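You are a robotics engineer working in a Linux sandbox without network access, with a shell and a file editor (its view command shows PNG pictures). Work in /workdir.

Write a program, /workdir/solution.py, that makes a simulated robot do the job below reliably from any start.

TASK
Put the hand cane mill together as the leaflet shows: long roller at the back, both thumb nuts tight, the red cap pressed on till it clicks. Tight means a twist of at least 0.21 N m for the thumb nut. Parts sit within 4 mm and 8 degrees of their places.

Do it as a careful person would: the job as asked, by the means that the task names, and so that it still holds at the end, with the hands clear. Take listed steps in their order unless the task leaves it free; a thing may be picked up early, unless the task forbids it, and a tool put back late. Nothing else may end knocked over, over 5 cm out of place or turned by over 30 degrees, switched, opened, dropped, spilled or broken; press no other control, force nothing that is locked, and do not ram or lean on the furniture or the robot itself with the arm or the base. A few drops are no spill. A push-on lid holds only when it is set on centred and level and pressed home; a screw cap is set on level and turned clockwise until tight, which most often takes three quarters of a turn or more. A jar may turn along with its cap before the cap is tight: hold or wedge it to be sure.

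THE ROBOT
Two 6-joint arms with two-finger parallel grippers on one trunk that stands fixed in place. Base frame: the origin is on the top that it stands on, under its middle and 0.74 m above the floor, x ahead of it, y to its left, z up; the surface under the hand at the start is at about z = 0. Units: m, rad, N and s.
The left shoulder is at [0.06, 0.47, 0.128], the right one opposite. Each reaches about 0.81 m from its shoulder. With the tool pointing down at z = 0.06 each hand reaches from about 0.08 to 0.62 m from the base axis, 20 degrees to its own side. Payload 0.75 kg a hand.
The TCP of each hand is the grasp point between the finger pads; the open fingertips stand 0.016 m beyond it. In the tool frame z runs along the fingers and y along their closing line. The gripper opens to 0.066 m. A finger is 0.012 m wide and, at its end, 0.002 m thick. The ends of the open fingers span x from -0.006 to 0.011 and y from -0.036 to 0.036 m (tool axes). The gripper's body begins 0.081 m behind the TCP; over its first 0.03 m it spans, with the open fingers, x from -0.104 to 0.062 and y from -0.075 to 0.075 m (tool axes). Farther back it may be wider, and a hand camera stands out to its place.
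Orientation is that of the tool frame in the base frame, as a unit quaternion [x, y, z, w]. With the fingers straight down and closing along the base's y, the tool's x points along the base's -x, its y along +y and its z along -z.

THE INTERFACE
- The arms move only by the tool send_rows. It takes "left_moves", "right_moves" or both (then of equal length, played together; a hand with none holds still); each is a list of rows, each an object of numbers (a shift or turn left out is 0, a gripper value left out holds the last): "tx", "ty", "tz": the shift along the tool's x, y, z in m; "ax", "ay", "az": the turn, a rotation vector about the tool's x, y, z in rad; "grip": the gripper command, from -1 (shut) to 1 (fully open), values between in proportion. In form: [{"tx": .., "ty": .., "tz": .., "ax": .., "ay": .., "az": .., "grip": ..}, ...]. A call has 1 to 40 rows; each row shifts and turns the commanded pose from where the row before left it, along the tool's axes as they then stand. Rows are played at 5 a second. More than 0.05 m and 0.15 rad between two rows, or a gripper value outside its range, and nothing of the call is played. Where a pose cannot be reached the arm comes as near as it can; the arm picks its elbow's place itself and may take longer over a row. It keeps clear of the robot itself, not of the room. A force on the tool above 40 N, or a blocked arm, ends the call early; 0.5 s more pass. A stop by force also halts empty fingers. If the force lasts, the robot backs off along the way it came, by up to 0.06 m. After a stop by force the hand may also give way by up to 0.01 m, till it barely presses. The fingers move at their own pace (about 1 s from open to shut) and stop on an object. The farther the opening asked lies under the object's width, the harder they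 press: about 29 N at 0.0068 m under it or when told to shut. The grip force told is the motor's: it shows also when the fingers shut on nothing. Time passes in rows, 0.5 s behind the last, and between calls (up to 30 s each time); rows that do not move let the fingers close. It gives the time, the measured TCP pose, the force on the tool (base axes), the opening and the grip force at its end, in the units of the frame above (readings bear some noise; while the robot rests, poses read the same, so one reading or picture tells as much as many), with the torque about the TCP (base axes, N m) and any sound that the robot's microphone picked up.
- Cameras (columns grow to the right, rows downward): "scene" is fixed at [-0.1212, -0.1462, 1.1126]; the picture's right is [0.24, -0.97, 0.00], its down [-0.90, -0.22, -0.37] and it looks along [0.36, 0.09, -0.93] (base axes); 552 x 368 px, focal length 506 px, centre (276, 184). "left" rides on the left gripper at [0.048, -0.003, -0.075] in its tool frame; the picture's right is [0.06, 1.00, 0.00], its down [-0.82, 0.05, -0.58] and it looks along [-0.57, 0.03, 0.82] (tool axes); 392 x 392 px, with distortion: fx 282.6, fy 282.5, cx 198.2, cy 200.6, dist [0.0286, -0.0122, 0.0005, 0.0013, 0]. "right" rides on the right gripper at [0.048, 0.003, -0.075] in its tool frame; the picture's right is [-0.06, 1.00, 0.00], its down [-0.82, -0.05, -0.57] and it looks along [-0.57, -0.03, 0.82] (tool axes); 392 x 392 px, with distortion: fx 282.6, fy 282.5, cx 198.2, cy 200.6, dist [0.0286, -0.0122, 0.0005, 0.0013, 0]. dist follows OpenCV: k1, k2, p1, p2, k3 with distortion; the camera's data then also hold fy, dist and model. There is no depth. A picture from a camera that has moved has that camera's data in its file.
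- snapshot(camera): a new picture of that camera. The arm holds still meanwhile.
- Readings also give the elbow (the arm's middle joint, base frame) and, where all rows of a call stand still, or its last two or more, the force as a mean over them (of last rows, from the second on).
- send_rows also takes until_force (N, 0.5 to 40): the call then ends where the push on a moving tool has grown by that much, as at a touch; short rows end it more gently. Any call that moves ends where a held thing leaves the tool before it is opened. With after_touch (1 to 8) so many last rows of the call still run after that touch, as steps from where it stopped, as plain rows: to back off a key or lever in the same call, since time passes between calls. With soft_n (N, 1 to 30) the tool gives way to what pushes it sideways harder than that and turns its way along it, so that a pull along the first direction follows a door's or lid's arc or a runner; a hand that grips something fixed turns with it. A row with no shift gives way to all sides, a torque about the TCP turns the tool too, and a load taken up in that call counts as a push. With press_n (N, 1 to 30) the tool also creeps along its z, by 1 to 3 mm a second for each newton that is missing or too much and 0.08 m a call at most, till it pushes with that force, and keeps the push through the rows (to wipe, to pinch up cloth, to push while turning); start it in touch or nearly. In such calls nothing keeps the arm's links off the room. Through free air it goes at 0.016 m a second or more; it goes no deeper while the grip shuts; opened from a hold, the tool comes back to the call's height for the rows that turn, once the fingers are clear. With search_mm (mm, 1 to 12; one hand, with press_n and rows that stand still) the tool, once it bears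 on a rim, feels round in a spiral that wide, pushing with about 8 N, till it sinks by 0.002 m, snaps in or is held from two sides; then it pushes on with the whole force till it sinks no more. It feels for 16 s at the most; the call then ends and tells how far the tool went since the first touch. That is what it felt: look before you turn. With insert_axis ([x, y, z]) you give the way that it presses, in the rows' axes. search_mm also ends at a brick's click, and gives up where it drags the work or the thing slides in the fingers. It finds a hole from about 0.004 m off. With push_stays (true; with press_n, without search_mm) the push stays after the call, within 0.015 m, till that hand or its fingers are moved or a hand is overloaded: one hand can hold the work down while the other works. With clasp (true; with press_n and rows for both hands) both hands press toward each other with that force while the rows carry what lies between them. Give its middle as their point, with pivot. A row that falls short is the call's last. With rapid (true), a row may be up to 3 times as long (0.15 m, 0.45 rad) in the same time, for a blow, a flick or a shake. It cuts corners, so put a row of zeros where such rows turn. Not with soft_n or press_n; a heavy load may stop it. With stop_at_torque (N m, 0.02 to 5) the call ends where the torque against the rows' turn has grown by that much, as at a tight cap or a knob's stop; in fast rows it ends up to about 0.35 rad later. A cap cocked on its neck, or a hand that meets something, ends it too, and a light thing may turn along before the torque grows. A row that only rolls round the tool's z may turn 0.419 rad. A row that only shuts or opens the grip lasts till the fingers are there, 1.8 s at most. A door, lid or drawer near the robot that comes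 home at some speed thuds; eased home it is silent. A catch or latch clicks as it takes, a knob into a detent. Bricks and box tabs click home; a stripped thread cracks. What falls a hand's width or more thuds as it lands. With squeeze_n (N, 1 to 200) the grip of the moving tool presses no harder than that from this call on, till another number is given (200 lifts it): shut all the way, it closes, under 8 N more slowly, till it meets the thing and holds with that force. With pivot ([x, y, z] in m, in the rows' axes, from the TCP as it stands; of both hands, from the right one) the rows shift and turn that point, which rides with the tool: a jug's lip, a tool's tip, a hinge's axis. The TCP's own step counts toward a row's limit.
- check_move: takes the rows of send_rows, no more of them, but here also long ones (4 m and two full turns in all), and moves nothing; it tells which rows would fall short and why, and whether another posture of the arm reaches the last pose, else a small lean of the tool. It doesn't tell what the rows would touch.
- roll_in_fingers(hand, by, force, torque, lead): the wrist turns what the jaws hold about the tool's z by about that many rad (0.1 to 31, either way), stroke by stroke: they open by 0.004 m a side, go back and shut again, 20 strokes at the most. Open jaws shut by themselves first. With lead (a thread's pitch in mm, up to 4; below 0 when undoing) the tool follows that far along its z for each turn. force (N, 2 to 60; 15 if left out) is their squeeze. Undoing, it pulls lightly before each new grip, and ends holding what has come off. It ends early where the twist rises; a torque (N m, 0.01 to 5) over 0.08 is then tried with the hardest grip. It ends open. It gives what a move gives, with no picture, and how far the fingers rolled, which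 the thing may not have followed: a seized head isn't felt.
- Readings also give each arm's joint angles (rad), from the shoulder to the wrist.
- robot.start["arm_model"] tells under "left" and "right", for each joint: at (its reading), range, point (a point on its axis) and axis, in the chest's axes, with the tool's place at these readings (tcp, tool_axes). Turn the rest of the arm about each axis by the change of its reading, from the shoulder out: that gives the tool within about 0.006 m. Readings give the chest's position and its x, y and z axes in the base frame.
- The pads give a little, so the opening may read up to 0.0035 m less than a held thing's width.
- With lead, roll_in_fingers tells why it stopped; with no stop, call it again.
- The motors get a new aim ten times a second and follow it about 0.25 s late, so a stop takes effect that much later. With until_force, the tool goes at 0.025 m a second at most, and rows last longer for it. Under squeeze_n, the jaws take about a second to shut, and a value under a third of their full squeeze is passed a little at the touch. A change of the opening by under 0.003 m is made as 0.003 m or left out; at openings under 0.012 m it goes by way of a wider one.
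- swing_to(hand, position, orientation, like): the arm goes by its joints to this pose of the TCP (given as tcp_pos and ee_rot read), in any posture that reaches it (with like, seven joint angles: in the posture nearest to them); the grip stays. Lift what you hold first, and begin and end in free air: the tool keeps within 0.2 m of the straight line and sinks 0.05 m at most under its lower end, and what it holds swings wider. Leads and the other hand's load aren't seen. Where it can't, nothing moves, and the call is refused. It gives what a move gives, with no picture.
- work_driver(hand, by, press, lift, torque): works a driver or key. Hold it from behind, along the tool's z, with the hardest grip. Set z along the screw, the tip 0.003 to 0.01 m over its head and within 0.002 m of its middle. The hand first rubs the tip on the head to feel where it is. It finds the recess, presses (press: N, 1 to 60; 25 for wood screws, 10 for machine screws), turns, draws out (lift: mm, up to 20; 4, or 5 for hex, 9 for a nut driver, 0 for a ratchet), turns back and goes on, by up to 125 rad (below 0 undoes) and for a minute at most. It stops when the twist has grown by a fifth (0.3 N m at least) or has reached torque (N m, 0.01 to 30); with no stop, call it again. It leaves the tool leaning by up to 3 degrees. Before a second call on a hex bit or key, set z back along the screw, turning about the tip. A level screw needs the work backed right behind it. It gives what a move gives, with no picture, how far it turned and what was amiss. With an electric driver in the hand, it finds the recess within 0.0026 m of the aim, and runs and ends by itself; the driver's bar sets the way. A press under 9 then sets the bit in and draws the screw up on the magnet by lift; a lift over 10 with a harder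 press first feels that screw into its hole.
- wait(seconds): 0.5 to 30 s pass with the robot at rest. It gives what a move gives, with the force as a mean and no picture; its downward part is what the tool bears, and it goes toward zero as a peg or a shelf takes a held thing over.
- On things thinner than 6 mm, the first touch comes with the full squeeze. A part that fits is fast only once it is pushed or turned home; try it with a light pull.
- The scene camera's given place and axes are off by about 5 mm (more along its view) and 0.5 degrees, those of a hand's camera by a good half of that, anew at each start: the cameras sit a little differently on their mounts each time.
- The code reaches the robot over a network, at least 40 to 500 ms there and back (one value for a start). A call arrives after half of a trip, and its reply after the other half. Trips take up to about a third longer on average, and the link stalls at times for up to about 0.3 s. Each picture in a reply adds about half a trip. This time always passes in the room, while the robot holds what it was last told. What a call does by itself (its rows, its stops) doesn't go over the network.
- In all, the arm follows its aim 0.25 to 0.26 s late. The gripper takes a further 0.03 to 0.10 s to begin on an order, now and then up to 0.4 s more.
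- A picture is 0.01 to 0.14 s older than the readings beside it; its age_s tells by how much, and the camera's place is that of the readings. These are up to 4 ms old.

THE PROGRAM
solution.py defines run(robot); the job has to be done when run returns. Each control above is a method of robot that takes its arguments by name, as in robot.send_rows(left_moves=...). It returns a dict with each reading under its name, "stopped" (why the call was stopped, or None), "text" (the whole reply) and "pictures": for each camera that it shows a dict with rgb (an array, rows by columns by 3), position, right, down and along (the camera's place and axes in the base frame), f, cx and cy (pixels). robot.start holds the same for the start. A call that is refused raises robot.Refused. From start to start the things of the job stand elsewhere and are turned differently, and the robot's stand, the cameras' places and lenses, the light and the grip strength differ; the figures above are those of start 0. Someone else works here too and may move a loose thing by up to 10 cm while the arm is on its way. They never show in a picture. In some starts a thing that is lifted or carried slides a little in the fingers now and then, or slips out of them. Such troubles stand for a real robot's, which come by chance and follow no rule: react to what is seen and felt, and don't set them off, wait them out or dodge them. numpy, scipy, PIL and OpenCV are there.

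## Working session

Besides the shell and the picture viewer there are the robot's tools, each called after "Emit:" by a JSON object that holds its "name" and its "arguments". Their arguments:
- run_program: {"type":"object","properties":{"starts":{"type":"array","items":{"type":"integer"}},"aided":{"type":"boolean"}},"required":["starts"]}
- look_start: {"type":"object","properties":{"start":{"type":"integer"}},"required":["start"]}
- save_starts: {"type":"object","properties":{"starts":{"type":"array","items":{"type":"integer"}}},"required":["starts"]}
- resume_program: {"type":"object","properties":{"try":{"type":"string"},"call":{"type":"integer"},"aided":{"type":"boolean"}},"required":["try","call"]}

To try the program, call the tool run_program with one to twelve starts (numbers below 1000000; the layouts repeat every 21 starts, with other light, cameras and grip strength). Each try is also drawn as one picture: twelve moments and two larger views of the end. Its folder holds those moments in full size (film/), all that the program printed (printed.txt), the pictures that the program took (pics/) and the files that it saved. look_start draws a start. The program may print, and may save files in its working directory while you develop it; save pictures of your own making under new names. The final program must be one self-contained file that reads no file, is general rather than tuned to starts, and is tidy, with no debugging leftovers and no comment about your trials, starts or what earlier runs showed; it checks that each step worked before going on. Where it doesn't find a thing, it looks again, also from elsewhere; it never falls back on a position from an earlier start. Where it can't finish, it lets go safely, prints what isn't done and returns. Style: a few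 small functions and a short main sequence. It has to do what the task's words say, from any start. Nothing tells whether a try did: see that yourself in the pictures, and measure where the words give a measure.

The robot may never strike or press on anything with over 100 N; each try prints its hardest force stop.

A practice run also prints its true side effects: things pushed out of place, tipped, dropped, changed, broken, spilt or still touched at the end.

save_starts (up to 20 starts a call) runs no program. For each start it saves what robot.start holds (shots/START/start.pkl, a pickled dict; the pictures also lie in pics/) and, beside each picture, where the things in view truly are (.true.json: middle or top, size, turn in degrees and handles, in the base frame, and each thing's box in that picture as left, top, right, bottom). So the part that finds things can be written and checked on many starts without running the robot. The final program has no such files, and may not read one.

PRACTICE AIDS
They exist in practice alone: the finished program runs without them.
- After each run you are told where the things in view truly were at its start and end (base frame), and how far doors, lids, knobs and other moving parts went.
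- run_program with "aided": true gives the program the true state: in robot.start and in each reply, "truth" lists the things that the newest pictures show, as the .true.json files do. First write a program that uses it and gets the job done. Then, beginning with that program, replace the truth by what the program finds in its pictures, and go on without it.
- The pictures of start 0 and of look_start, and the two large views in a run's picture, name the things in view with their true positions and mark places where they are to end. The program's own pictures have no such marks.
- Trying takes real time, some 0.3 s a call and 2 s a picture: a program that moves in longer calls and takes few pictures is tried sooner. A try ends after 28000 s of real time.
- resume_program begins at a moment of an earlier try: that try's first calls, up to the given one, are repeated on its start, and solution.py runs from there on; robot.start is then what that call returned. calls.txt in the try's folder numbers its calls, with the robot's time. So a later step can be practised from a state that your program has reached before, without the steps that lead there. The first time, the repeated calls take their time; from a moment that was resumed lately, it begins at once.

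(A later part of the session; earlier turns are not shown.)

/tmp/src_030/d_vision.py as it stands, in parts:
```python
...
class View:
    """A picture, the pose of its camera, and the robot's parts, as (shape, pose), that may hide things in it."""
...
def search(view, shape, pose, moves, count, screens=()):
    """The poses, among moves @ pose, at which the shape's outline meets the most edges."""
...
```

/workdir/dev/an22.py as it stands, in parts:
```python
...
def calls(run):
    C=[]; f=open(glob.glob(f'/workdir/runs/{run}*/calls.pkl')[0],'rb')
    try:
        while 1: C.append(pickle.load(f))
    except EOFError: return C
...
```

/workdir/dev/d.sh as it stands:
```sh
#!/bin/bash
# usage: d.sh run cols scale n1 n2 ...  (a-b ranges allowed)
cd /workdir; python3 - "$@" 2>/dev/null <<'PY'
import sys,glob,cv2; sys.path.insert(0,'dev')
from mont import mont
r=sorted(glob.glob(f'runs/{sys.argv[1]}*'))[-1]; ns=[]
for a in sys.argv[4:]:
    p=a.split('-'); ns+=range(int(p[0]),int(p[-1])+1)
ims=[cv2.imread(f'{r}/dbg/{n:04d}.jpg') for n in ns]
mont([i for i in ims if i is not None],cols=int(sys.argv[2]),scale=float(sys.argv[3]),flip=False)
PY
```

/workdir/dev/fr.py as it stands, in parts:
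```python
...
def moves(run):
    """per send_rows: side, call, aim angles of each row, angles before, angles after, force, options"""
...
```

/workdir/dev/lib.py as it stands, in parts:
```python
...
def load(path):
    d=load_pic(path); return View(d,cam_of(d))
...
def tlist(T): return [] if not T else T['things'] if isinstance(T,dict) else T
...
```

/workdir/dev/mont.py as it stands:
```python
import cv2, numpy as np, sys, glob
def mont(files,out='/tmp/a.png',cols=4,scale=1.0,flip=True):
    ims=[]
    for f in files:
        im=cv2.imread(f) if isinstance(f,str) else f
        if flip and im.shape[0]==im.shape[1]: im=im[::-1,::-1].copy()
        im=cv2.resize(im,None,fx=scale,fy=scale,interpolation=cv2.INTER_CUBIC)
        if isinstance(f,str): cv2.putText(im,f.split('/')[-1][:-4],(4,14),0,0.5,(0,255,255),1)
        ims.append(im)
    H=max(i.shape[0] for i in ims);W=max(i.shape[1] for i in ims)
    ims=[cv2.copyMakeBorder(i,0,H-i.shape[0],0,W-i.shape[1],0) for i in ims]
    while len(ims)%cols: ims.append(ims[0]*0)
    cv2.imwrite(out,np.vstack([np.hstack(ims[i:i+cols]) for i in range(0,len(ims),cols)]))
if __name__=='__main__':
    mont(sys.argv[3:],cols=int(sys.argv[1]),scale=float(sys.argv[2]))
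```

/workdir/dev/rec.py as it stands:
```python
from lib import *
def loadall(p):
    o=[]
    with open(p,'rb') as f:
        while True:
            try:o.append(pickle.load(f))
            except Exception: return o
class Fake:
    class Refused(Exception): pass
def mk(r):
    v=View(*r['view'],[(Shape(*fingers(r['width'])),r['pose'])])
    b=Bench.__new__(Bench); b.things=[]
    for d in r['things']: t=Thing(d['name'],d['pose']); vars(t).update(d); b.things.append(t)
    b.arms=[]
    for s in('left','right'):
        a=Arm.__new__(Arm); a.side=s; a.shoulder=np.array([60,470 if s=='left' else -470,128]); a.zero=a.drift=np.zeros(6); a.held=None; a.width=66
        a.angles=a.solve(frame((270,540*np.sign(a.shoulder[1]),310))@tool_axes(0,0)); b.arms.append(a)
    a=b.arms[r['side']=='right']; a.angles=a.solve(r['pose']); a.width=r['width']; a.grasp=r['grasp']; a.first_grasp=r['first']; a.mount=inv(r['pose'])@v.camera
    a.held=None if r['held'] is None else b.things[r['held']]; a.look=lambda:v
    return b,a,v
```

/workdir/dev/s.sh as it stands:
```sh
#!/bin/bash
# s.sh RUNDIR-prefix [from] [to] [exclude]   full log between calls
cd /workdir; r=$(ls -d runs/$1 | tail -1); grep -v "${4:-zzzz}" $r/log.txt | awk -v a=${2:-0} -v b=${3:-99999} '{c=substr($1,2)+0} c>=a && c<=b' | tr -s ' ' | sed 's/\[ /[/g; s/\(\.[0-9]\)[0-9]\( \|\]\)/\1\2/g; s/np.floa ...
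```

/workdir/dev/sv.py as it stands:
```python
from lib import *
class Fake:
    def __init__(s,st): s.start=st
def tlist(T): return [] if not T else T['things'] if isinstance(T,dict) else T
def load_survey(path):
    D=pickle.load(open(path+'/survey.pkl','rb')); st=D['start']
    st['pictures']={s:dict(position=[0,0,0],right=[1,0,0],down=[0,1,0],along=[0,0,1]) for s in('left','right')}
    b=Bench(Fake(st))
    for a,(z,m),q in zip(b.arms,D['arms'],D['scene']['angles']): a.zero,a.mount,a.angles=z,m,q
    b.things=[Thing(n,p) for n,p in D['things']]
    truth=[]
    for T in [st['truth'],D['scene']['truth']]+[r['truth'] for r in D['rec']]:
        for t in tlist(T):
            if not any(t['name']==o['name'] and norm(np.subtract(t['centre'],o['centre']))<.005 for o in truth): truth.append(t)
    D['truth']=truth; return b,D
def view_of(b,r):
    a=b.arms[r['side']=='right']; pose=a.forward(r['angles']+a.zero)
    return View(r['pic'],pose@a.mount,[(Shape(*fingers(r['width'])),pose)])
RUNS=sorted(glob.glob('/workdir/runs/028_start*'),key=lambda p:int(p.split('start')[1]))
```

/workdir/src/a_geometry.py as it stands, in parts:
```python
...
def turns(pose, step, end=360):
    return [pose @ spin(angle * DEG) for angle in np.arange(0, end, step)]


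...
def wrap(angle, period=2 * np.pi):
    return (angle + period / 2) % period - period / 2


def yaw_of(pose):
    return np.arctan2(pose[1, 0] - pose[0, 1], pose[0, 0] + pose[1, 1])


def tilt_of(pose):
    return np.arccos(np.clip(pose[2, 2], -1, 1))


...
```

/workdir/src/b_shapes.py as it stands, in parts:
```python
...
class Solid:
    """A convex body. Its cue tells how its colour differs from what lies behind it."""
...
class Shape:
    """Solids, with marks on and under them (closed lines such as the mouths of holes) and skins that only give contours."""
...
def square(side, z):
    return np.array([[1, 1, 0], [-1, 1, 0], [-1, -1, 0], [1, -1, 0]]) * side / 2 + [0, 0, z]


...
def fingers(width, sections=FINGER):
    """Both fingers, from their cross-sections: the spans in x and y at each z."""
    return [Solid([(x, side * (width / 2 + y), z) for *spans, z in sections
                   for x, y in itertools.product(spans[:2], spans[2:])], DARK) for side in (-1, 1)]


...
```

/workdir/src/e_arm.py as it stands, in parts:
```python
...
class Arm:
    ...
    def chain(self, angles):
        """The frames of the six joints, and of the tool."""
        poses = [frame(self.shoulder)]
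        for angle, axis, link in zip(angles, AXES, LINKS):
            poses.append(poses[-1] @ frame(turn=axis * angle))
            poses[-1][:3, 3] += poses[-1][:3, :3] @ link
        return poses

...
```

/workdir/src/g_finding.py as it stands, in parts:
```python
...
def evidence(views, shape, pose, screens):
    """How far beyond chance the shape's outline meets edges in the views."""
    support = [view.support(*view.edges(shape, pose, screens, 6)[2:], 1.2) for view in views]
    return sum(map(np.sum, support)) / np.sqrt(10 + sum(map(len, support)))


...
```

```bash
cd /workdir; grep -n "===== cap" runs/031_start18/log.txt | head -2; n=$(grep "===== cap" runs/031_start18/log.txt | head -1 | awk '{print substr($1,2)}'); W=200 dev/s.sh 031_start18 $n $((n+45)) | head -60; cat dev/dry2.py
```

```text
574:c810 #184 ===== cap t1997 cpu137
610:c849 #197 ===== cap t2095 cpu139
c810 #183 MILL 0.5 756 [-0.2 -0.1 -0.6 0.0 0.3 0.0]
c810 #184 RESULT crank 0.5 [-0.6 -0.1 0.7 -0.7 -0.3 1.7] [([0.8, 59.4, 163.0], 90, 4)]
c810 #184 ===== cap t1997 cpu137
c810 #184 PLAN cap left 10.7 lean 12 [114.9 331.4 8.5 ]
c814 #184 SIGHT cap 0.6 58 [-0.8 -0.7 -0.0]
c817 #185 SIGHT cap 0.5 72 [0.1 -0.0 0.2]
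c819 #186 SIGHT cap 0.5 86 [-0.0 0.3 0.3]
c819 #187 miss [0.0 0.4 -0.3 0.1 -0.0 0.1]
c822 #187 LOAD cap 0.9 [1.0 -0.1 -1.8 0.0 0.7 0.0] 20.7
c825 #189 MILL 0.6 745 [0.0 0.0 -0.9 -0.0 -0.1 -0.1]
c825 #189 LOAD cap 0.7 [-0.0 0.1 1.1 -0.0 -1.1 -0.1] 20.7
c825 #190 SEEN [-0.8 -0.3 25.8 -1.2 -0.3 0.1]
c826 #190 over [0. 0. 15.8] [0.8 -0.4 15.6 -0.1 -0.1 -0.3 ]
c827 #190 over [0. 0. 15.8] [-1.5 0.2 13.5 0.1 0.3 0.0]
c828 #190 over [0. 0. 15.8] [-1.3 0.5 13.8 0.2 0.3 -0.0]
c829 #190 down 11.6 [-0.3 0.6 11.5 -0.0 -0.2 -0.0] [3.5 -9.5 2.7]
c830 #190 down 9.4 [-1.9 -0. 11.0 -0.2 -0.0 -0.1] [2.8 -7.4 1.4]
c831 #190 down 7.2 [-1.2 0.4 8.1 0.0 0.1 0.0] [-0.4 5.3 2.5]
c832 #190 down 2 [-1.2 0.6 8.0 -0.8 -0.4 0.2] [2.4 -7.8 6.4]
c833 #191 MILL 0.6 765 [0.0 0.0 0. -0. 0.0 0.0]
c833 #191 LOAD cap 0.6 [0.0 0.0 0.0 0.0 -0.1 0.0] 20.7
c833 #192 SEEN [-1.0 0.7 8.0 -0.9 -0.4 0.1]
c833 #192 IN cap pecks 1
c834 #192 PRESS 14 [1.4 -4.5 16.2] [199.0 40.0 172.4]
c836 #193 MILL 0.6 763 [-0.0 -0.2 -0.6 -0.1 -0.0 -0.1]
c836 #193 alt 0.3 0.6 [1.7 -0.1 -2.7 0.0 -19.5 -0.3]
c836 #193 LOAD cap 0.6 [0.8 -0.0 -3.1 -0.0 -18.9 -0.1] 20.7
c836 #194 SEEN [-0.6 -1.1 12.1 -20.5 -6.2 0.1]
c836 #194 TROUBLE the cap has shifted too far in the fingers
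c839 #194 alt 0.5 0.8 [-0.1 0.0 5.6 0.0 18.6 0.0]
c839 #194 LOAD cap 0.8 [0. 0.0 5.4 0.0 18.6 0.0] 20.7
c841 #195 LOAD cap 0.7 [-0.1 -0. -0.1 0.0 -0.1 0.1] 20.7
c842 #196 over [0 0 6] [1.0 0.6 5.3 0.0 -0.0 -0.3]
c843 #196 over [0 0 6] [-0.2 -0.8 5.6 -0.1 0.0 -0.2]
c844 #196 over [0 0 6] [-0.7 2.0 3.9 0.5 0.1 0.1]
c845 #196 down 1.8 [-1.5 0.2 1.9 -0.2 0.1 -0.1] [5.6 -8.6 -1.2]
c846 #196 down -0.4 [-0.3 0.1 2.2 -0.3 -0.2 -0.2] [2.7 -4. -1.3]
c849 #196 SIGHT cap 0.7 68 [0.5 -0.0 1.5]
c849 #197 ===== cap t2095 cpu139
c849 #197 PLAN cap left 8.6 lean 0 [340.0 79.9 12.2]
c852 #197 SIGHT cap 0.8 60 [-1.9 -0.1 1.3]
c855 #198 SIGHT cap 0.9 73 [-0.5 -0.2 0.1]
"""kinematic test of fallen poses: python3 dry2.py layout seed..."""
import dry
from dry import *
_carry=lib.carry_out
def test(i,seed):
    rng=np.random.default_rng(seed)
    def carry(b,st):
        L=b.loose(st.name)
        if st.name in FALLEN and st.name not in ROLLERS and L:
            t=L[0]; tilt=rng.choice(FALLEN[st.name][1:])
            for _ in range(200):
                spot=np.array([rng.uniform(120,480),rng.uniform(-420,420),0])
                P=resting(t.shape,spin(rng.uniform(0,6.28))@frame(turn=(0,tilt*DEG,0)),spot)
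                if clearance([(t.shape,above(P,10))],b.standing(t)+FIXTURES)>5: break
            t.pose=P; lib.log('TROUBLE',f'<{st.name} {tilt} {spot[:2].round()}>')
        try: _carry(b,st)
        except Lost as e:
            lib.log('TROUBLE','XXXXXX')
            for t,p in zip(b.loose(st.name),lib.empty_places(b,st)): t.pose=next(lib.seats_for(b,st,t)); t.fitted=True
    lib.carry_out=carry; lib.print=lambda *a:None
    dry(i)
for i in map(int,sys.argv[1:]): test(i,i)
```

```bash
cd /workdir; W=220 dev/s.sh 031_start18 855 900 'over \[' | head -50; ls shots/0 shots/0/* | head; cat dev/dry.py
```

```text
c855 #198 SIGHT cap 0.9 73 [-0.5 -0.2 0.1]
c857 #199 SIGHT cap 0.9 86 [-0.1 -0.0 -0.8]
c859 #200 miss [-0.3 0.3 2.1 0.0 -0.0 0.0]
c862 #200 LOAD cap 0.9 [0.0 0. 0.7 -0.1 -0.2 0.0] 20.6
c864 #202 MILL 0.6 738 [-0.6 -0.1 -0.4 -0.0 -0.0 0.3]
c864 #202 LOAD cap 0.9 [0.2 -0.0 -0.5 0.0 0.4 -0.1] 20.6
c864 #203 SEEN [-2.2 -0.6 25.5 -0. 0.3 -0.0]
c866 #203 down 14.5 [0.1 -0.9 14.6 -0.1 0.0 -0.1] [-0.1 1.8 4.1]
c867 #203 down 12.3 [0.4 -1.1 14.4 -0.1 -0.0 -0.0] [-1.3 0.3 8.8]
c868 #203 down 10.1 [0.5 -1.1 14.2 -0.2 -0.1 -0.0] [-0.6 -1.5 13.3]
c869 #204 MILL 0.6 752 [-0.1 -0.5 0. -0.1 -0.1 -0.0]
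c869 #204 alt 0.1 0.8 [0.1 0.0 2.7 -0.0 26.2 -0.0]
c869 #204 LOAD cap 0.8 [-0.4 0.0 2.8 -0.0 26.1 -0.0] 20.6
c869 #205 SEEN [-2.5 1.5 12.3 17.9 18.2 0.0]
c877 #205 down 14.8 [1.1 -0.6 16.5 -0.1 -0.6 -0.1 ] [0.9 0.3 5.2]
c878 #205 down 12.6 [1.9 -0.9 16.2 -0.4 -0.6 0.2] [0.6 -0.5 7.9]
c879 #206 MILL 0.6 696 [0.5 0.4 2.3 0.1 0.0 -0.2]
c879 #206 LOAD cap 0.8 [0.4 -0.0 0.1 0.0 0.6 -0.1] 20.6
c879 #207 SEEN [2.3 -1.1 13.5 0.1 -0.1 0.7]
c884 #207 down 14.3 [3.2 1.0 13.4 -0.0 -0.1 -0.0] [0.3 -0.6 3.9]
c885 #207 down 12.1 [3.3 1.2 13.5 0.1 -0.4 -0.1] [1.3 -3. -1.1]
c886 #207 down 9.9 [2.5 0.9 13.3 -0.1 -0.4 0.1] [2.3 -5.2 2.4]
c887 #208 MILL 0.6 692 [0.4 0.0 0.1 -0.0 -0.0 0.0]
c887 #208 LOAD cap 0.8 [-0.1 0. 0.1 0.0 -0. 0.0] 20.6
c887 #209 SEEN [2.8 0.7 13.1 -0.2 -0.5 0.0]
c890 #209 down 14.8 [0.4 1.5 14.5 -0.2 -0.2 -0.0] [0.1 -0.3 1.8]
c891 #209 down 12.6 [0.6 2.5 13.3 -0.0 -0.0 -0.0] [-0.9 1.3 1.9]
c892 #209 down 10.4 [1.3 1.4 13.3 -0.1 -0.5 -0.0] [-0.1 0.7 6.4]
c893 #210 MILL 0.6 702 [0.2 0.0 0.1 -0.0 -0.2 -0.0]
c893 #210 LOAD cap 0.8 [0.0 0.0 -0.1 -0.0 -0.0 -0.0] 20.6
c893 #211 SEEN [1.0 2. 13.2 -0.3 -0.7 0.0]
c897 #211 down 14.4 [-3.2 0.3 13.0 0.1 0.0 -0.1] [0.3 -1.4 2.5]
c898 #211 down 12.2 [-2.8 0.7 12.5 0.1 0.1 -0.1] [-0.8 1.6 1.6]
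c899 #211 down 10.0 [-1.4 0.3 10.1 -0.0 0.0 0.1] [-0.3 -0.7 2.8]
c900 #211 down 7.8 [-1.9 0.4 8.1 -0.0 0.2 0.2] [0.7 0.8 2. ]
shots/0/start.pkl

shots/0:
pics
start.pkl

shots/0/pics:
000_left.json
000_left.png
000_left.true.json
from sv import *
import lib
class Kin:
    class Refused(Exception): pass
    def __init__(s,st): s.start=st
def dry(i):
    b,D=load_survey(RUNS[i]); b.robot=Kin(None); things,_=pickle.load(open(RUNS[i]+'/found.pkl','rb'))
    b.things=[Thing(n,p@spin(-np.pi/2) if n=='crank' and OLD else p) for n,p in things]
    b.things+=[Thing('wall',t.pose@frame((225,0,0))) for t in b.things if t.name=='leaflet']
    T=[truth_pose(t) for t in D['truth']]
    for t in b.things:
        c=[P for n,P in T if n==t.name and P is not None and norm(P[:3,3]-t.pose[:3,3])<15]
        if c and not t.lying and t.name!='foot': t.pose=frame(t.pose[:3,3])@spin(yaw_of(c[0]))
    out=[]
    def log(*a):
        if a[0]=='PLAN': out.append(f'{a[1][:2]}:{a[2][0]}{a[3]:.0f}/{a[5]}')
        if a[0] in('SHIFT','TROUBLE'): out.append(f'[{a[0]} {a[1]}]')
    lib.log=log; lib.checkpoint=lambda b:0; lib.complete=lambda *a:None
    def follow(self,path,pace=30,free=True):
        for q in path:
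            if not self.reaches(self.forward(q),-0.05): out.append('UNREACH')
        self.angles=path[-1]-self.zero; self.aim=self.forward(self.angles)
    def grip(self,w,newtons=200): self.width=max(w,self.held.hold.width-2) if self.held else w
    Arm.follow=follow; Arm.grip=grip; Arm.look=lambda s:None
    for a in b.arms: a.force=0
    lib.sight=lambda bench,arm,thing,span,sigma:setattr(thing,'pose',above(thing.pose,-thing.pose[2,3]) if thing.pose[2,3]<0 else thing.pose)
    lib.check_load=lambda *a:True; lib.check_mill=lambda *a:None; lib.refit=lambda v,s,g,*a:Fit(g,1,100)
    def put(bench,arm,place,ledges):
        arm.move(bench.foot.pose@place@inv(arm.grasp))
        if arm.held.name=='nut': out.append('R%.1f'%np.diff(lib.wrist_range(bench,arm))[0])
    t0=time.time()
    try:
        for st in STEPS: lib.screw_on=put if st.name=="nut" else None; lib.carry_out(b,st._replace(put=put))
    except (Trouble,Lost,AttributeError) as e: out.append("FAILED "+str(e))
    lib.withdraw(b)
    print(RUNS[i].split('_')[-1],' '.join(out),round(time.time()-t0),flush=True)
OLD=True
if __name__=='__main__':
    for i in map(int,sys.argv[1:]): dry(i)
```

```bash
cd /workdir; python3 - <<'E'
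import json,glob,re,numpy as np
for f in sorted(glob.glob('/workdir/shots/0/pics/*scene.true.json')):
    d=json.load(open(f))
    for t in (d['things'] if isinstance(d,dict) else d): print(t['name'],t['centre'],t['size'],t['yaw'])
R=[]
for f in glob.glob('runs/03[01]_start*/log.txt'):
    L=[l for l in open(f)]
    rows=[]
    for l in L:
        m=re.search(r'down (\S+) \[(.*?)\] \[(.*?)\]',l)
        if m: rows.append((int(l.split()[0][1:]),float(m[1]),*np.array(m[2].split(),float)[:3],*np.array(m[3].split(),float)))
    for a,b in zip(rows,rows[1:]):
        if b[0]==a[0]+1: R.append((a[4]-a[1],a[7],a[4]-b[4],a[1]-b[1]))
R=np.array(R); print(len(R))
free=R[R[:,2]>0.6*R[:,3]]; stuck=R[R[:,2]<0.4]
for n,x in(('went on',free),('stuck',stuck)):
    print(n,len(x),'lag',np.percentile(x[:,0],[5,25,50,75,95,99]).round(1),'F',np.percentile(x[:,1],[5,25,50,75,95,99]).round(1))
E
```

```text
mill foot [0.211, -0.147, 0.061] [0.27, 0.138, 0.121] -79.0
bush [0.204, 0.373, 0.011] [0.032, 0.032, 0.022] -154.0
long roller [0.32, 0.213, 0.07] [0.044, 0.044, 0.139] -108.0
bush [0.341, 0.033, 0.011] [0.032, 0.032, 0.022] -166.0
short roller [0.407, 0.332, 0.052] [0.044, 0.044, 0.104] -135.0
gear [0.41, -0.113, 0.008] [0.052, 0.052, 0.015] -144.0
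bush [0.213, 0.056, 0.011] [0.032, 0.032, 0.022] -115.0
short roller [0.428, -0.056, 0.022] [0.044, 0.044, 0.104] 0.0
gear [0.274, -0.5, 0.008] [0.052, 0.052, 0.015] 49.0
spacer [0.191, 0.113, 0.034] [0.022, 0.022, 0.069] 53.0
spacer [0.495, -0.164, 0.034] [0.022, 0.022, 0.069] -107.0
strainer cup [0.305, 0.145, 0.015] [0.032, 0.032, 0.03] 32.0
bearing plate [0.383, -0.403, 0.018] [0.246, 0.054, 0.008] -81.0
crank [0.478, -0.345, 0.032] [0.101, 0.028, 0.063] 88.0
thumb nut [0.166, -0.34, 0.008] [0.032, 0.032, 0.016] 121.0
thumb nut [0.194, -0.453, 0.008] [0.032, 0.032, 0.016] 106.0
612
went on 305 lag [-1.5 -0.3  0.4  1.3  3.   6. ] F [-3.  -1.5 -0.2  1.8  6.9 12.3]
stuck 195 lag [-2.3 -0.5  0.5  1.6  2.2  3.9] F [-2.8  1.   4.4  7.7 11.1 14.7]
```

```bash
cd /workdir; ls runs/031_start18/film; python3 -c "
import cv2,glob
f=sorted(glob.glob('runs/031_start18/film/*'));print([(x,cv2.imread(x).shape) for x in f[-3:]])"
```

```text
00_0s.png
01_71s.png
02_123s.png
03_251s.png
04_407s.png
05_638s.png
06_883s.png
07_1210s.png
08_1498s.png
09_1863s.png
10_2175s.png
11_2621s.png
[('runs/031_start18/film/09_1863s.png', (400, 640, 3)), ('runs/031_start18/film/10_2175s.png', (400, 640, 3)), ('runs/031_start18/film/11_2621s.png', (400, 640, 3))]
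```

View /workdir/runs/031_start18/film.png

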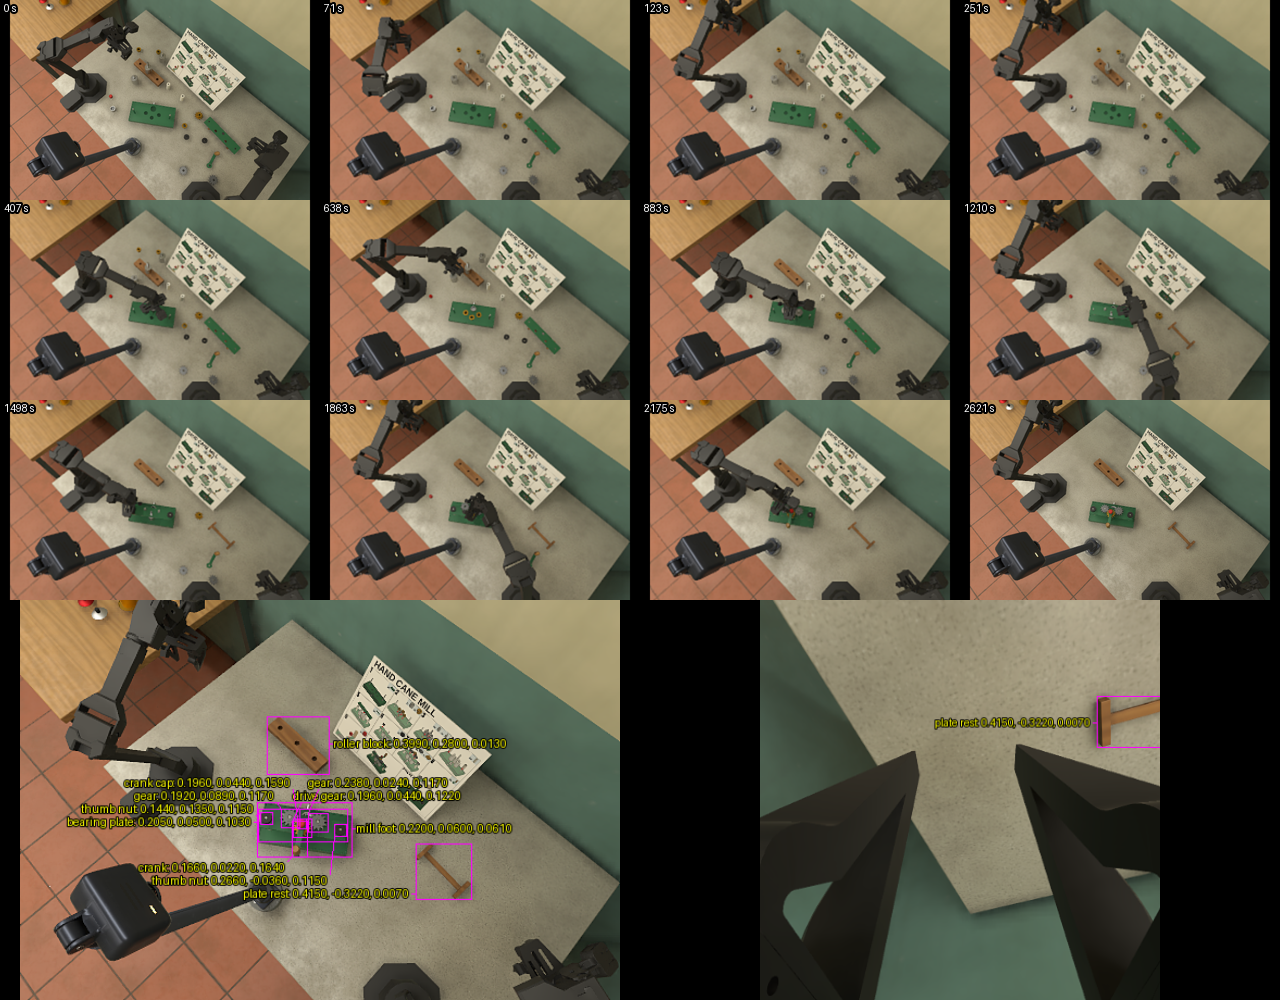

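```bash
cd /workdir; python3 - <<'E'
import pickle
f=open('runs/031_start18/calls.pkl','rb'); seen={}; n=0
while True:
    try: name,k,r=pickle.load(f)
    except EOFError: break
    n+=1
    T=r.get('truth'); T=T['things'] if isinstance(T,dict) else T or []
    for t in T:
        if t['name'] in('plate rest','roller block') and t['name'] not in seen: seen[t['name']]=t; print(t)
        if t['name']=='crank cap' and n>895 and seen.get('c')!=t['centre']: seen['c']=t['centre']; print(n,t['centre'],t['tilt'],end='; ')
    if r.get('heard'): print('\n',n,'heard',r['heard'])
E
grep -n "PRESS\|TROUBLE\|=====" runs/031_start18/log.txt | tail -22 | cut -c1-150
```

```text
 907 heard snap
111:c215 #40 ===== short roller t609 cpu110
145:c253 #50 ===== short roller t698 cpu112
186:c296 #63 ===== long roller t799 cpu113
219:c332 #73 ===== spacer t879 cpu114
247:c363 #83 ===== spacer t954 cpu117
278:c397 #93 ===== plate t1043 cpu119
314:c437 #103 ===== nut t1138 cpu121
373:c537 #119 ===== nut t1351 cpu123
428:c655 #135 ===== drive gear t1629 cpu129
469:c697 #148 ===== gear t1725 cpu131
506:c735 #161 ===== gear t1811 cpu133
537:c769 #172 ===== crank t1897 cpu135
574:c810 #184 ===== cap t1997 cpu137
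595:c834 #192   PRESS 14 [ 1.4 -4.5 16.2] [199.01  40.07 172.48]
600:c836 #194 TROUBLE the cap has shifted too far in the fingers
610:c849 #197 ===== cap t2095 cpu139
664:c904 #213   PRESS 14 [-1.8  6.1 16.5] [197.54  49.01 175.48]
669:c907 #215   PRESS 22 [-4.9 11.1 24.3] [198.7   44.67 166.65]
675:c910 #217   PRESS 30 [-0.2  3.1  1.9] [198.91  44.03 166.01]
680:c913 #219   PRESS 30 [-1.1  2.3  1. ] [199.15  43.49 165.9 ]
684:c915 #221 TROUBLE the cap does not click
686:c918 #221 TROUBLE the left arm stopped short
```

```bash
cd /workdir; W=260 dev/s.sh 031_start18 900 1000 'over \[' | head -60; python3 - <<'E'
import pickle
f=open('runs/031_start18/calls.pkl','rb'); seen={}; n=0
while True:
    try: name,k,r=pickle.load(f)
    except EOFError: break
    n+=1
    if n==905: print(r.keys(), type(r.get('truth')), str(r.get('truth'))[:600])
E
```

```text
c900 #211 down 7.8 [-1.9 0.4 8.1 -0.0 0.2 0.2] [0.7 0.8 2. ]
c901 #211 down 2 [-1.7 -0.1 4.3 -0.0 -0.0 0.1 ] [0.3 0.2 4.8]
c902 #211 down -0.2 [-1.3 -0.6 4.1 -0.1 -0.2 0.1] [-0.3 3.3 10.7]
c903 #212 MILL 0.6 711 [1.7 0.3 0.8 0.0 -0.6 0.2]
c903 #212 LOAD cap 0.7 [-0.1 -0.0 0.2 -0.0 0.0 0.1] 20.6
c903 #213 SEEN [-1.1 -0.5 3.0 -0.3 -0.9 -0.1]
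c903 #213 IN cap pecks 5
c904 #213 PRESS 14 [-1.8 6.1 16.5] [197.5 49.0 175.4]
c906 #214 MILL 0.6 714 [0.2 0.6 0.6 0.1 0.0 0.1]
c906 #214 LOAD cap 0.7 [-0.1 0.0 -0.1 -0.0 -0.0 0.0] 20.6
c906 #215 SEEN [-0.4 -1.0 2.1 -0.7 -1.6 -0.4 ]
c907 #215 ROBOT send_rows heard: snap
c907 #215 PRESS 22 [-4.9 11.1 24.3] [198.7 44.6 166.6]
c909 #216 MILL 0.5 744 [-0.1 0.0 -0.0 -0.0 -0.1 0.1]
c909 #216 alt 0.2 0.8 [-5.4 0.1 -1.5 -0.0 15.0 -0.2]
c909 #216 LOAD cap 0.8 [-5.6 0.1 -1.6 -0.0 14.4 -0.1] 21.1
c909 #217 SEEN [4.4 -5.4 -2.4 7. 5.5 -0.2]
c910 #217 ROBOT send_rows stopped in row 7 (left hand): the force on the tool passed its limit at 45 N (the readings are from after the stop); the commanded pose is now the measured one
c910 #217 PRESS 30 [-0.2 3.1 1.9] [198.9 44.0 166.0]
c912 #218 MILL 0.6 773 [0.6 0.1 0.0 0.1 -0.0 -0.2]
c912 #218 LOAD cap 0.7 [0.1 -0.0 0.0 -0.0 0.0 0.2] 20.9
c912 #219 SEEN [5.7 -6.4 -2.9 5.6 3.7 -0.1]
c913 #219 ROBOT send_rows stopped in row 7 (left hand): the force on the tool passed its limit at 47 N (the readings are from after the stop); the commanded pose is now the measured one
c913 #219 PRESS 30 [-1.1 2.3 1. ] [199.1 43.4 165.9 ]
c915 #220 MILL 0.6 798 [0.2 -0.1 0.1 -0.0 -0.2 0.1]
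c915 #220 LOAD cap 0.6 [0.2 0.0 0.2 0. 0.4 -0.3] 20.9
c915 #221 SEEN [6.8 -7.3 -3.0 3.7 1.9 0.1]
c915 #221 TROUBLE the cap does not click
c917 #221 ROBOT send_rows stopped in row 19 (left hand): the held thing left the tool; the commanded pose is now the measured one
c918 #221 TROUBLE the left arm stopped short
dict_keys(['stopped', 'text', 'time_s', 'left_tcp_pos', 'left_ee_rot', 'left_contact_force', 'left_torque', 'left_grip_width', 'left_grip_force', 'left_joint angles', 'left_elbow', 'right_tcp_pos', 'right_ee_rot', 'right_contact_force', 'right_torque', 'right_grip_width', 'right_grip_force', 'right_joint angles', 'right_elbow', 'chest position', 'chest axes', 'truth']) <class 'list'> [{'name': 'mill foot', 'centre': [0.22, 0.06, 0.061], 'size': [0.27, 0.138, 0.121], 'yaw': 126.0, 'tilt': 0, 'foot_top_z': [0.0, 0.121]}, {'name': 'bush', 'centre': [0.237, 0.023, 0.028], 'size': [0.032, 0.032, 0.022], 'yaw': -75.0, 'tilt': 0, 'foot_top_z': [0.017, 0.039]}, {'name': 'long roller', 'centre': [0.196, 0.042, 0.091], 'size': [0.044, 0.044, 0.139], 'yaw': -142.0, 'tilt': 1, 'foot_top_z': [0.021, 0.161]}, {'name': 'drive gear', 'centre': [0.196, 0.042, 0.122], 'size': [0.052, 0.052, 0.024], 'yaw': 38.0, 'tilt': 1, 'foot_top_z': [0.109, 0.134]}, {'name': 'bush', 'centre': [0.196, 0.0
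```

```bash
cd /workdir; cat dev/fr.py | head -50
```

```text
from rec import *
def armof(s):
    a=Arm.__new__(Arm); a.side=s; a.shoulder=np.array([60,470 if s=='left' else -470,128]); a.zero=a.drift=np.zeros(6); return a
def moves(run):
    """per send_rows: side, call, aim angles of each row, angles before, angles after, force, options"""
    A={s:armof(s) for s in('left','right')}; aim={}; q={}; out=[]
    for i,(n,k,r) in enumerate(loadall(f'/workdir/runs/{run}/calls.pkl')):
        if n=='snapshot': continue
        s=k.get('hand') or ('left' if 'left_moves' in k else 'right'); a=A[s]
        P=frame(np.array(r[s+'_tcp_pos'])*1000,Rotation.from_quat(r[s+'_ee_rot']).as_rotvec()); now=a.solve(P)
        if n=='swing_to': aim[s]=frame(np.array(k['position'])*1000,Rotation.from_quat(k['orientation']).as_rotvec())
        elif n=='send_rows' and s in aim:
            rows=[a.solve(aim[s])]
            for row in k[s+'_moves']:
                aim[s]=aim[s]@nudge(np.array([row.get(x,0) for x in('tx','ty','tz','ax','ay','az')])*[1000,1000,1000,1,1,1]); rows.append(a.solve(aim[s]))
            if not r['stopped'] and all(x is not None for x in rows) and 'press_n' not in k:
                out.append(dict(side=s,call=i+1,aims=np.array(rows),q0=q.get(s),q1=now,force=np.array(r[s+'_contact_force']),torque=np.array(r[s+'_torque']),grip='grip' in k[s+'_moves'][0],width=r[s+'_grip_width'],pos=P[:3,3],arm=a))
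        q[s]=now
    return out
if __name__=='__main__':
  for run in sys.argv[1:]:
    M=moves(run)
    for s in('left','right'):
        o=''
        for j in range(6):
            e={1:[],-1:[]}
            for m in M:
                if m['side']!=s or m['q0'] is None or m['grip'] or m['force'][2]>4: continue
                d=m['q1'][j]-m['q0'][j]; last=m['aims'][-3][j]-m['aims'][-4][j] if len(m['aims'])>3 else 0
                if abs(d)>0.002 and d*last>0: e[int(np.sign(d))].append((m['aims'][-1][j]-m['q1'][j]-m['arm'].lag(m['q1'],0)[j])*1000)
            if e[1] and e[-1]: o+=f' | {(np.median(e[1])-np.median(e[-1]))/2:4.1f} o{(np.median(e[1])+np.median(e[-1]))/2:5.1f} s{(np.std(e[1])+np.std(e[-1]))/2:3.1f}'
        print(run,s[0],o)
```

```bash
cd /workdir/dev; export OMP_NUM_THREADS=1 OPENBLAS_NUM_THREADS=1; cat > stiff.py <<'E'
from fr import *
for run in('031_start18','031_start3'):
    M=moves(run); X=[];Y=[]
    for a,b in zip(M,M[1:]):
        if b['call']==a['call']+1 and a['side']==b['side'] and not b['grip'] and b['force'][2]>6 and b['force'][2]-a['force'][2]>3:
            arm=b['arm']; P=arm.chain(b['q1']); tool=P[6][:3,3]
            def tau(m):
                out=[]
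                for j in range(6):
                    ax=P[j][:3,:3]@AXES[j]; out.append(ax@(np.cross((tool-P[j][:3,3])/1000,m['force'])+m['torque']))
                return np.array(out)
            X.append(tau(b)-tau(a)); Y.append((b['q1']-b['aims'][-1])-(a['q1']-a['aims'][-1]))
    X,Y=np.array(X),np.array(Y)
    print(run,len(X),[(round((X[:,j]@X[:,j])/(X[:,j]@Y[:,j]),1),round(np.corrcoef(X[:,j],Y[:,j])[0,1],2)) for j in range(6)])
E
python3 stiff.py
```

```text
031_start18 28 [(np.float64(860.3), np.float64(0.32)), (np.float64(470.8), np.float64(0.44)), (np.float64(333.6), np.float64(0.56)), (np.float64(105.4), np.float64(0.62)), (np.float64(35223.4), np.float64(0.01)), (np.float64(66.6), np.float64(0.22))]
031_start3 91 [(np.float64(841.1), np.float64(0.25)), (np.float64(378.6), np.float64(0.46)), (np.float64(412.3), np.float64(0.68)), (np.float64(129.4), np.float64(0.39)), (np.float64(-26754.6), np.float64(-0.07)), (np.float64(248.0), np.float64(0.08))]
```

```bash
cd /workdir; for r in runs/02[5-9]_start* runs/03[01]_start*; do [ -f $r/log.txt ] && grep -a "PLAN.*roller\|LOAD.*roller\|RESULT.*roller" $r/log.txt | awk -v r=$r '{ if ($3=="PLAN") {p=$0; n=0} else if ($3=="LOAD" && n++==0) print r, p, "->", $6, $NF; else if ($3=="RESULT") print "      ", $0}' | tr -s ' ' | cut -c1-200; done
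```

```text
runs/030_start3 c209 #41 PLAN short roller left 6.3 lean 12 [419.96 25.01 44.71] -> 0.78 9.5
 c241 #51 RESULT short roller 0.73 [ 0.1 0.5 1.14 -0.76 0.09 0.4 ] [([-39.1, -0.7, 73.0], 105, 0)]
runs/030_start3 c263 #57 PLAN short roller left 7.1 lean 24 [455.73 329.14 22. ] -> 0.23 9.5
 c296 #67 RESULT short roller 0.06 [ 0.06 0.01 0.55 0.26 0.03 -0.28] [([-40.1, -1.7, 73.0], 109, 0)]
runs/030_start7 c420 #99 PLAN short roller left 2.6 lean 0 [446.19 148.64 45.7 ] -> 0.78 9.5
 c452 #109 RESULT short roller 0.71 [-0.73 1.05 0.77 -0.21 0.22 0.3 ] [([-40.7, -0.3, 73.0], 195, 0)]
runs/030_start7 c452 #109 PLAN short roller left 3.9 lean 0 [503.02 459.89 22. ] -> 0.33 9.5
 c496 #121 RESULT short roller 0.8 [-0.24 -0.07 0.69 0.06 -0.02 -0.47] [([39.3, -1.4, 73.0], 16, 0), ([-40.7, -0.3, 73.0], 195, 0)]
runs/030_start7 c500 #122 PLAN long roller left 2.8 lean 0 [540.82 370.73 44.87] -> 0.78 9.5
 c534 #132 RESULT long roller 0.72 [ 0.88 -0.01 0.28 -0.02 0.14 0.27] [([-0.0, 22.7, 91.0], 90, 0)]
runs/031_start18 c215 #40 PLAN short roller left 2.6 lean 0 [292.03 292.56 45.7 ] -> 0.78 9.5
 c253 #50 RESULT short roller 0.67 [ 0.17 -0.13 1.27 0.29 -0.69 0.47] [([-39.9, -0.0, 73.0], 165, 0)]
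runs/031_start18 c256 #51 PLAN short roller left 4.6 lean 0 [526.26 281.74 45.17] -> 0.81 9.5
 c296 #63 RESULT short roller 0.63 [-0.9 0.41 0.29 0.06 0.09 -0.25] [([-39.9, -0.0, 73.0], 165, 0), ([38.9, -0.4, 73.0], 74, 0)]
runs/031_start18 c296 #63 PLAN long roller left 2.9 lean 0 [401.83 283.67 52.7 ] -> 0.69 9.5
 c332 #73 RESULT long roller 0.72 [ 0.59 0.93 0.59 -0.08 -0.33 0.6 ] [([-1.0, 21.2, 91.0], 90, 0)]
runs/031_start3 c435 #86 PLAN short roller left 6.9 lean 24 [419.38 26.72 43.88] -> 0.67 13.0
 c467 #96 RESULT short roller 0.62 [ 1.11 -0.01 1.76 -0.56 0.3 0.05] [([-40.2, 0.3, 73.0], 48, 0)]
runs/031_start3 c493 #102 PLAN short roller left 7.2 lean 24 [454.09 329.11 22. ] -> 0.81 9.5
runs/031_start3 c634 #139 PLAN short roller left 6.7 lean 24 [ 59.79 219.05 44.8 ] -> 0.74 9.5
 c672 #149 RESULT short roller 0.66 [ 0.73 1.71 1.01 -0.15 -0.83 -0.05] [([40.9, 0.7, 73.0], 75, 0), ([-40.2, 0.3, 73.0], 48, 0)]
runs/031_start3 c672 #149 PLAN long roller left 6.3 lean 12 [363.48 216.52 52.7 ] -> 0.6 9.5
 c708 #159 RESULT long roller 0.8 [ 0.91 0.06 0.94 0.36 -0.56 0. ] [([1.4, 24.0, 91.0], 0, 0)]
```

```bash
cd /workdir; dev/d.sh 031_start3 4 0.5 84-87; grep -a "#8[3-9] " runs/031_start3/log.txt | tr -s ' ' | cut -c1-140 | head -12
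```

```text
c429 #83 SEEN [-0.52 -1.17 -0.67 -0.36 0.11 0.31]
c429 #83 IN bush pecks 8
c432 #84 MILL 0.74 488 [ 0.13 0.27 -0.34 -0. 0.04 0.14]
c432 #85 RESULT bush 0.65 [-0.45 -0.81 -0.94 0.13 -0.12 -0.02] [([1.5, 23.0, 28.0], 349, 0), ([40.9, -1.3, 28.0], 314, 0), ([-39.2, 0.3, 28.
c432 #85 ===== short roller t994 cpu214
c432 #85 PLAN short roller left 6.9 lean 24 [419.99 25.75 45.7 ]
c435 #85 SIGHT short roller 0.67 172 [-0.59 0.94 -1.82]
c435 #86 PLAN short roller left 6.9 lean 24 [419.38 26.72 43.88]
c438 #86 SIGHT short roller 0.37 175 [ 0.06 -0.42 -0.87]
c441 #87 SIGHT short roller 0.51 260 [-0.09 -0.87 -0.25]
c443 #88 SIGHT short roller 0.59 284 [ 0.4 -0.23 -0.03]
c443 #89 miss [-0.89 -0.36 -0.77 0.34 -0.68 -0.08]
```

View /tmp/a.png

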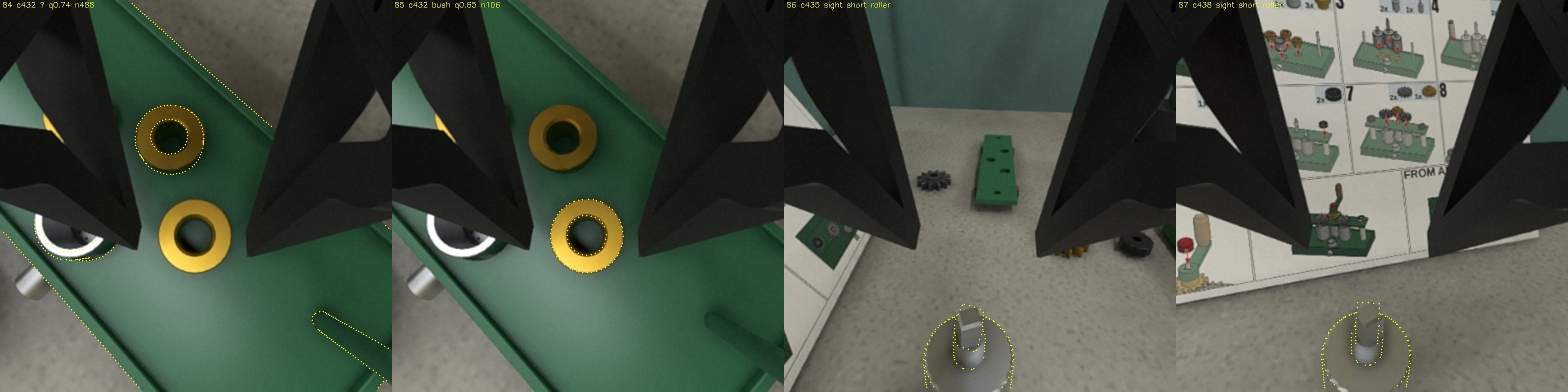

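```bash
cd /workdir/dev; export OMP_NUM_THREADS=1 OPENBLAS_NUM_THREADS=1; cat rec.py | head -30; cat > sq.py <<'E'
from rec import *
def end(top,kind):
    S=Solid(np.r_[square(9.9,87),square(9.9,top-1),square(8,top)])
    if kind==0: return Shape(S)
    if kind==1: return Shape(S,marks=[(square(9,top),ANY)])
    sq=square(10,top-1)
    return Shape(S,marks=[(square(9,top),ANY)]+[(np.array([p,p-[0,0,top-89]]),ANY) for p in sq])
E={(n,k):end(t,k) for n,t in(('short roller',104),('long roller',128.5)) for k in range(3)}
for run in('030_start3','030_start7','031_start18','031_start3'):
    for R in loadall(f'/workdir/runs/{run}/views.pkl'):
        if R['kind']!='sight': continue
        t=R['things'][R['thing']]
        if t['name'] not in ROLLERS or tilt_of(t['pose'])>.5: continue
        T=[P for n,P in map(truth_pose,tlist(R['truth'])) if n==t['name'] and norm((P-t['pose'])[:2,3])<15]
        if not T: continue
        v=View(*R['view'],[(Shape(*fingers(R['width'])),R['pose'])])
        err=lambda P:round(wrap(yaw_of(P)-yaw_of(T[0]),np.pi/2)/DEG)
        o=[]
        for k in range(3):
            P=turns(t['pose'],5,90); e=[evidence([v],E[t['name'],k],p,()) for p in P]; o.append((err(P[np.argmax(e)]),round(float(max(e)),1),round(float(min(e)),1)))
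        print(run,R['call'],t['name'],'model',err(t['pose']),o)
E
python3 sq.py
```

```text
from lib import *
def loadall(p):
    o=[]
    with open(p,'rb') as f:
        while True:
            try:o.append(pickle.load(f))
            except Exception: return o
class Fake:
    class Refused(Exception): pass
def mk(r):
    v=View(*r['view'],[(Shape(*fingers(r['width'])),r['pose'])])
    b=Bench.__new__(Bench); b.things=[]
    for d in r['things']: t=Thing(d['name'],d['pose']); vars(t).update(d); b.things.append(t)
    b.arms=[]
    for s in('left','right'):
        a=Arm.__new__(Arm); a.side=s; a.shoulder=np.array([60,470 if s=='left' else -470,128]); a.zero=a.drift=np.zeros(6); a.held=None; a.width=66
        a.angles=a.solve(frame((270,540*np.sign(a.shoulder[1]),310))@tool_axes(0,0)); b.arms.append(a)
    a=b.arms[r['side']=='right']; a.angles=a.solve(r['pose']); a.width=r['width']; a.grasp=r['grasp']; a.first_grasp=r['first']; a.mount=inv(r['pose'])@v.camera
    a.held=None if r['held'] is None else b.things[r['held']]; a.look=lambda:v
    return b,a,v
030_start3 209 short roller model -2 [(3, 1.4, 0.2), (3, 2.0, 0.2), (-7, 3.3, 0.3)]
030_start3 212 short roller model -2 [(-2, 2.0, 0.7), (-2, 2.5, 0.7), (-2, 3.5, 0.7)]
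030_start3 215 short roller model -2 [(-2, 2.5, 0.4), (-2, 2.8, 0.3), (-2, 4.4, 0.0)]
030_start3 217 short roller model -1 [(-1, 2.3, 0.1), (-1, 2.6, 0.1), (-1, 4.3, -0.2)]
030_start7 423 short roller model 0 [(-5, 1.8, 0.2), (0, 2.2, 0.2), (0, 3.0, -0.0)]
030_start7 426 short roller model 0 [(0, 2.4, 0.9), (0, 3.1, 0.8), (0, 4.3, 1.0)]
030_start7 428 short roller model 0 [(0, 2.6, 0.4), (-5, 3.0, 0.5), (5, 4.5, 0.0)]
030_start7 500 long roller model 3 [(-7, 2.9, 1.1), (3, 2.9, 1.1), (3, 5.5, 1.5)]
030_start7 503 long roller model 1 [(1, 2.9, 1.0), (1, 3.1, 1.0), (1, 5.4, 1.0)]
030_start7 506 long roller model 0 [(0, 3.4, 1.1), (0, 3.5, 0.9), (0, 6.2, 0.9)]
030_start7 508 long roller model 1 [(1, 4.0, 0.3), (1, 4.2, 0.2), (6, 6.9, -0.4)]
031_start18 218 short roller model -24 [(1, 1.5, 0.0), (1, 1.8, 0.0), (1, 2.6, -0.3)]
031_start18 221 short roller model -24 [(1, 1.5, 0.2), (1, 1.5, 0.2), (1, 2.6, 0.2)]
031_start18 223 short roller model -24 [(1, 2.4, 0.4), (1, 2.9, 0.4), (1, 4.4, 0.4)]
031_start18 256 short roller model 10 [(5, 1.3, 0.1), (5, 1.6, 0.1), (5, 2.6, -0.1)]
031_start18 259 short roller model 9 [(-6, 1.4, 0.4), (-6, 1.9, 0.4), (4, 2.8, 0.7)]
031_start18 262 short roller model 8 [(3, 2.1, 0.5), (3, 2.6, 0.6), (3, 3.9, 0.5)]
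031_start18 264 short roller model 8 [(-2, 2.3, 0.5), (3, 2.5, 0.4), (3, 4.1, 0.5)]
031_start18 299 long roller model -1 [(-1, 3.1, 1.2), (-1, 3.2, 1.0), (-1, 6.0, 1.6)]
031_start18 302 long roller model 0 [(0, 3.3, 1.3), (0, 3.2, 1.2), (0, 6.1, 1.5)]
031_start18 304 long roller model 0 [(0, 4.2, 0.4), (0, 4.5, 0.2), (-5, 7.8, -0.1)]
031_start3 435 short roller model -36 [(-6, 1.3, 0.4), (-6, 1.8, 0.4), (-6, 2.7, 0.5)]
031_start3 438 short roller model -34 [(6, 0.9, 0.2), (6, 1.3, 0.2), (-4, 1.5, 0.3)]
031_start3 441 short roller model -35 [(-10, 1.5, 0.0), (-5, 1.5, -0.0), (0, 2.2, -0.4)]
031_start3 443 short roller model -35 [(-10, 2.1, 0.1), (0, 2.5, -0.3), (0, 3.2, -0.4)]
031_start3 634 short roller model 0 [(0, 2.0, 0.2), (0, 2.5, -0.0), (0, 3.7, -0.1)]
031_start3 637 short roller model 0 [(-5, 1.9, 0.3), (0, 2.5, 0.3), (0, 4.0, 0.1)]
031_start3 640 short roller model 0 [(0, 2.1, 0.0), (0, 2.7, -0.1), (0, 3.8, -0.4)]
031_start3 642 short roller model 1 [(1, 1.9, 0.1), (1, 2.5, 0.1), (1, 3.7, -0.3)]
031_start3 675 long roller model 2 [(2, 2.7, 0.8), (2, 3.0, 0.8), (2, 5.5, 0.6)]
031_start3 678 long roller model 2 [(2, 2.5, 0.9), (2, 2.9, 0.8), (2, 5.5, 0.7)]
031_start3 680 long roller model 2 [(2, 2.6, 0.7), (-3, 2.8, 0.5), (2, 5.3, 0.6)]
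```

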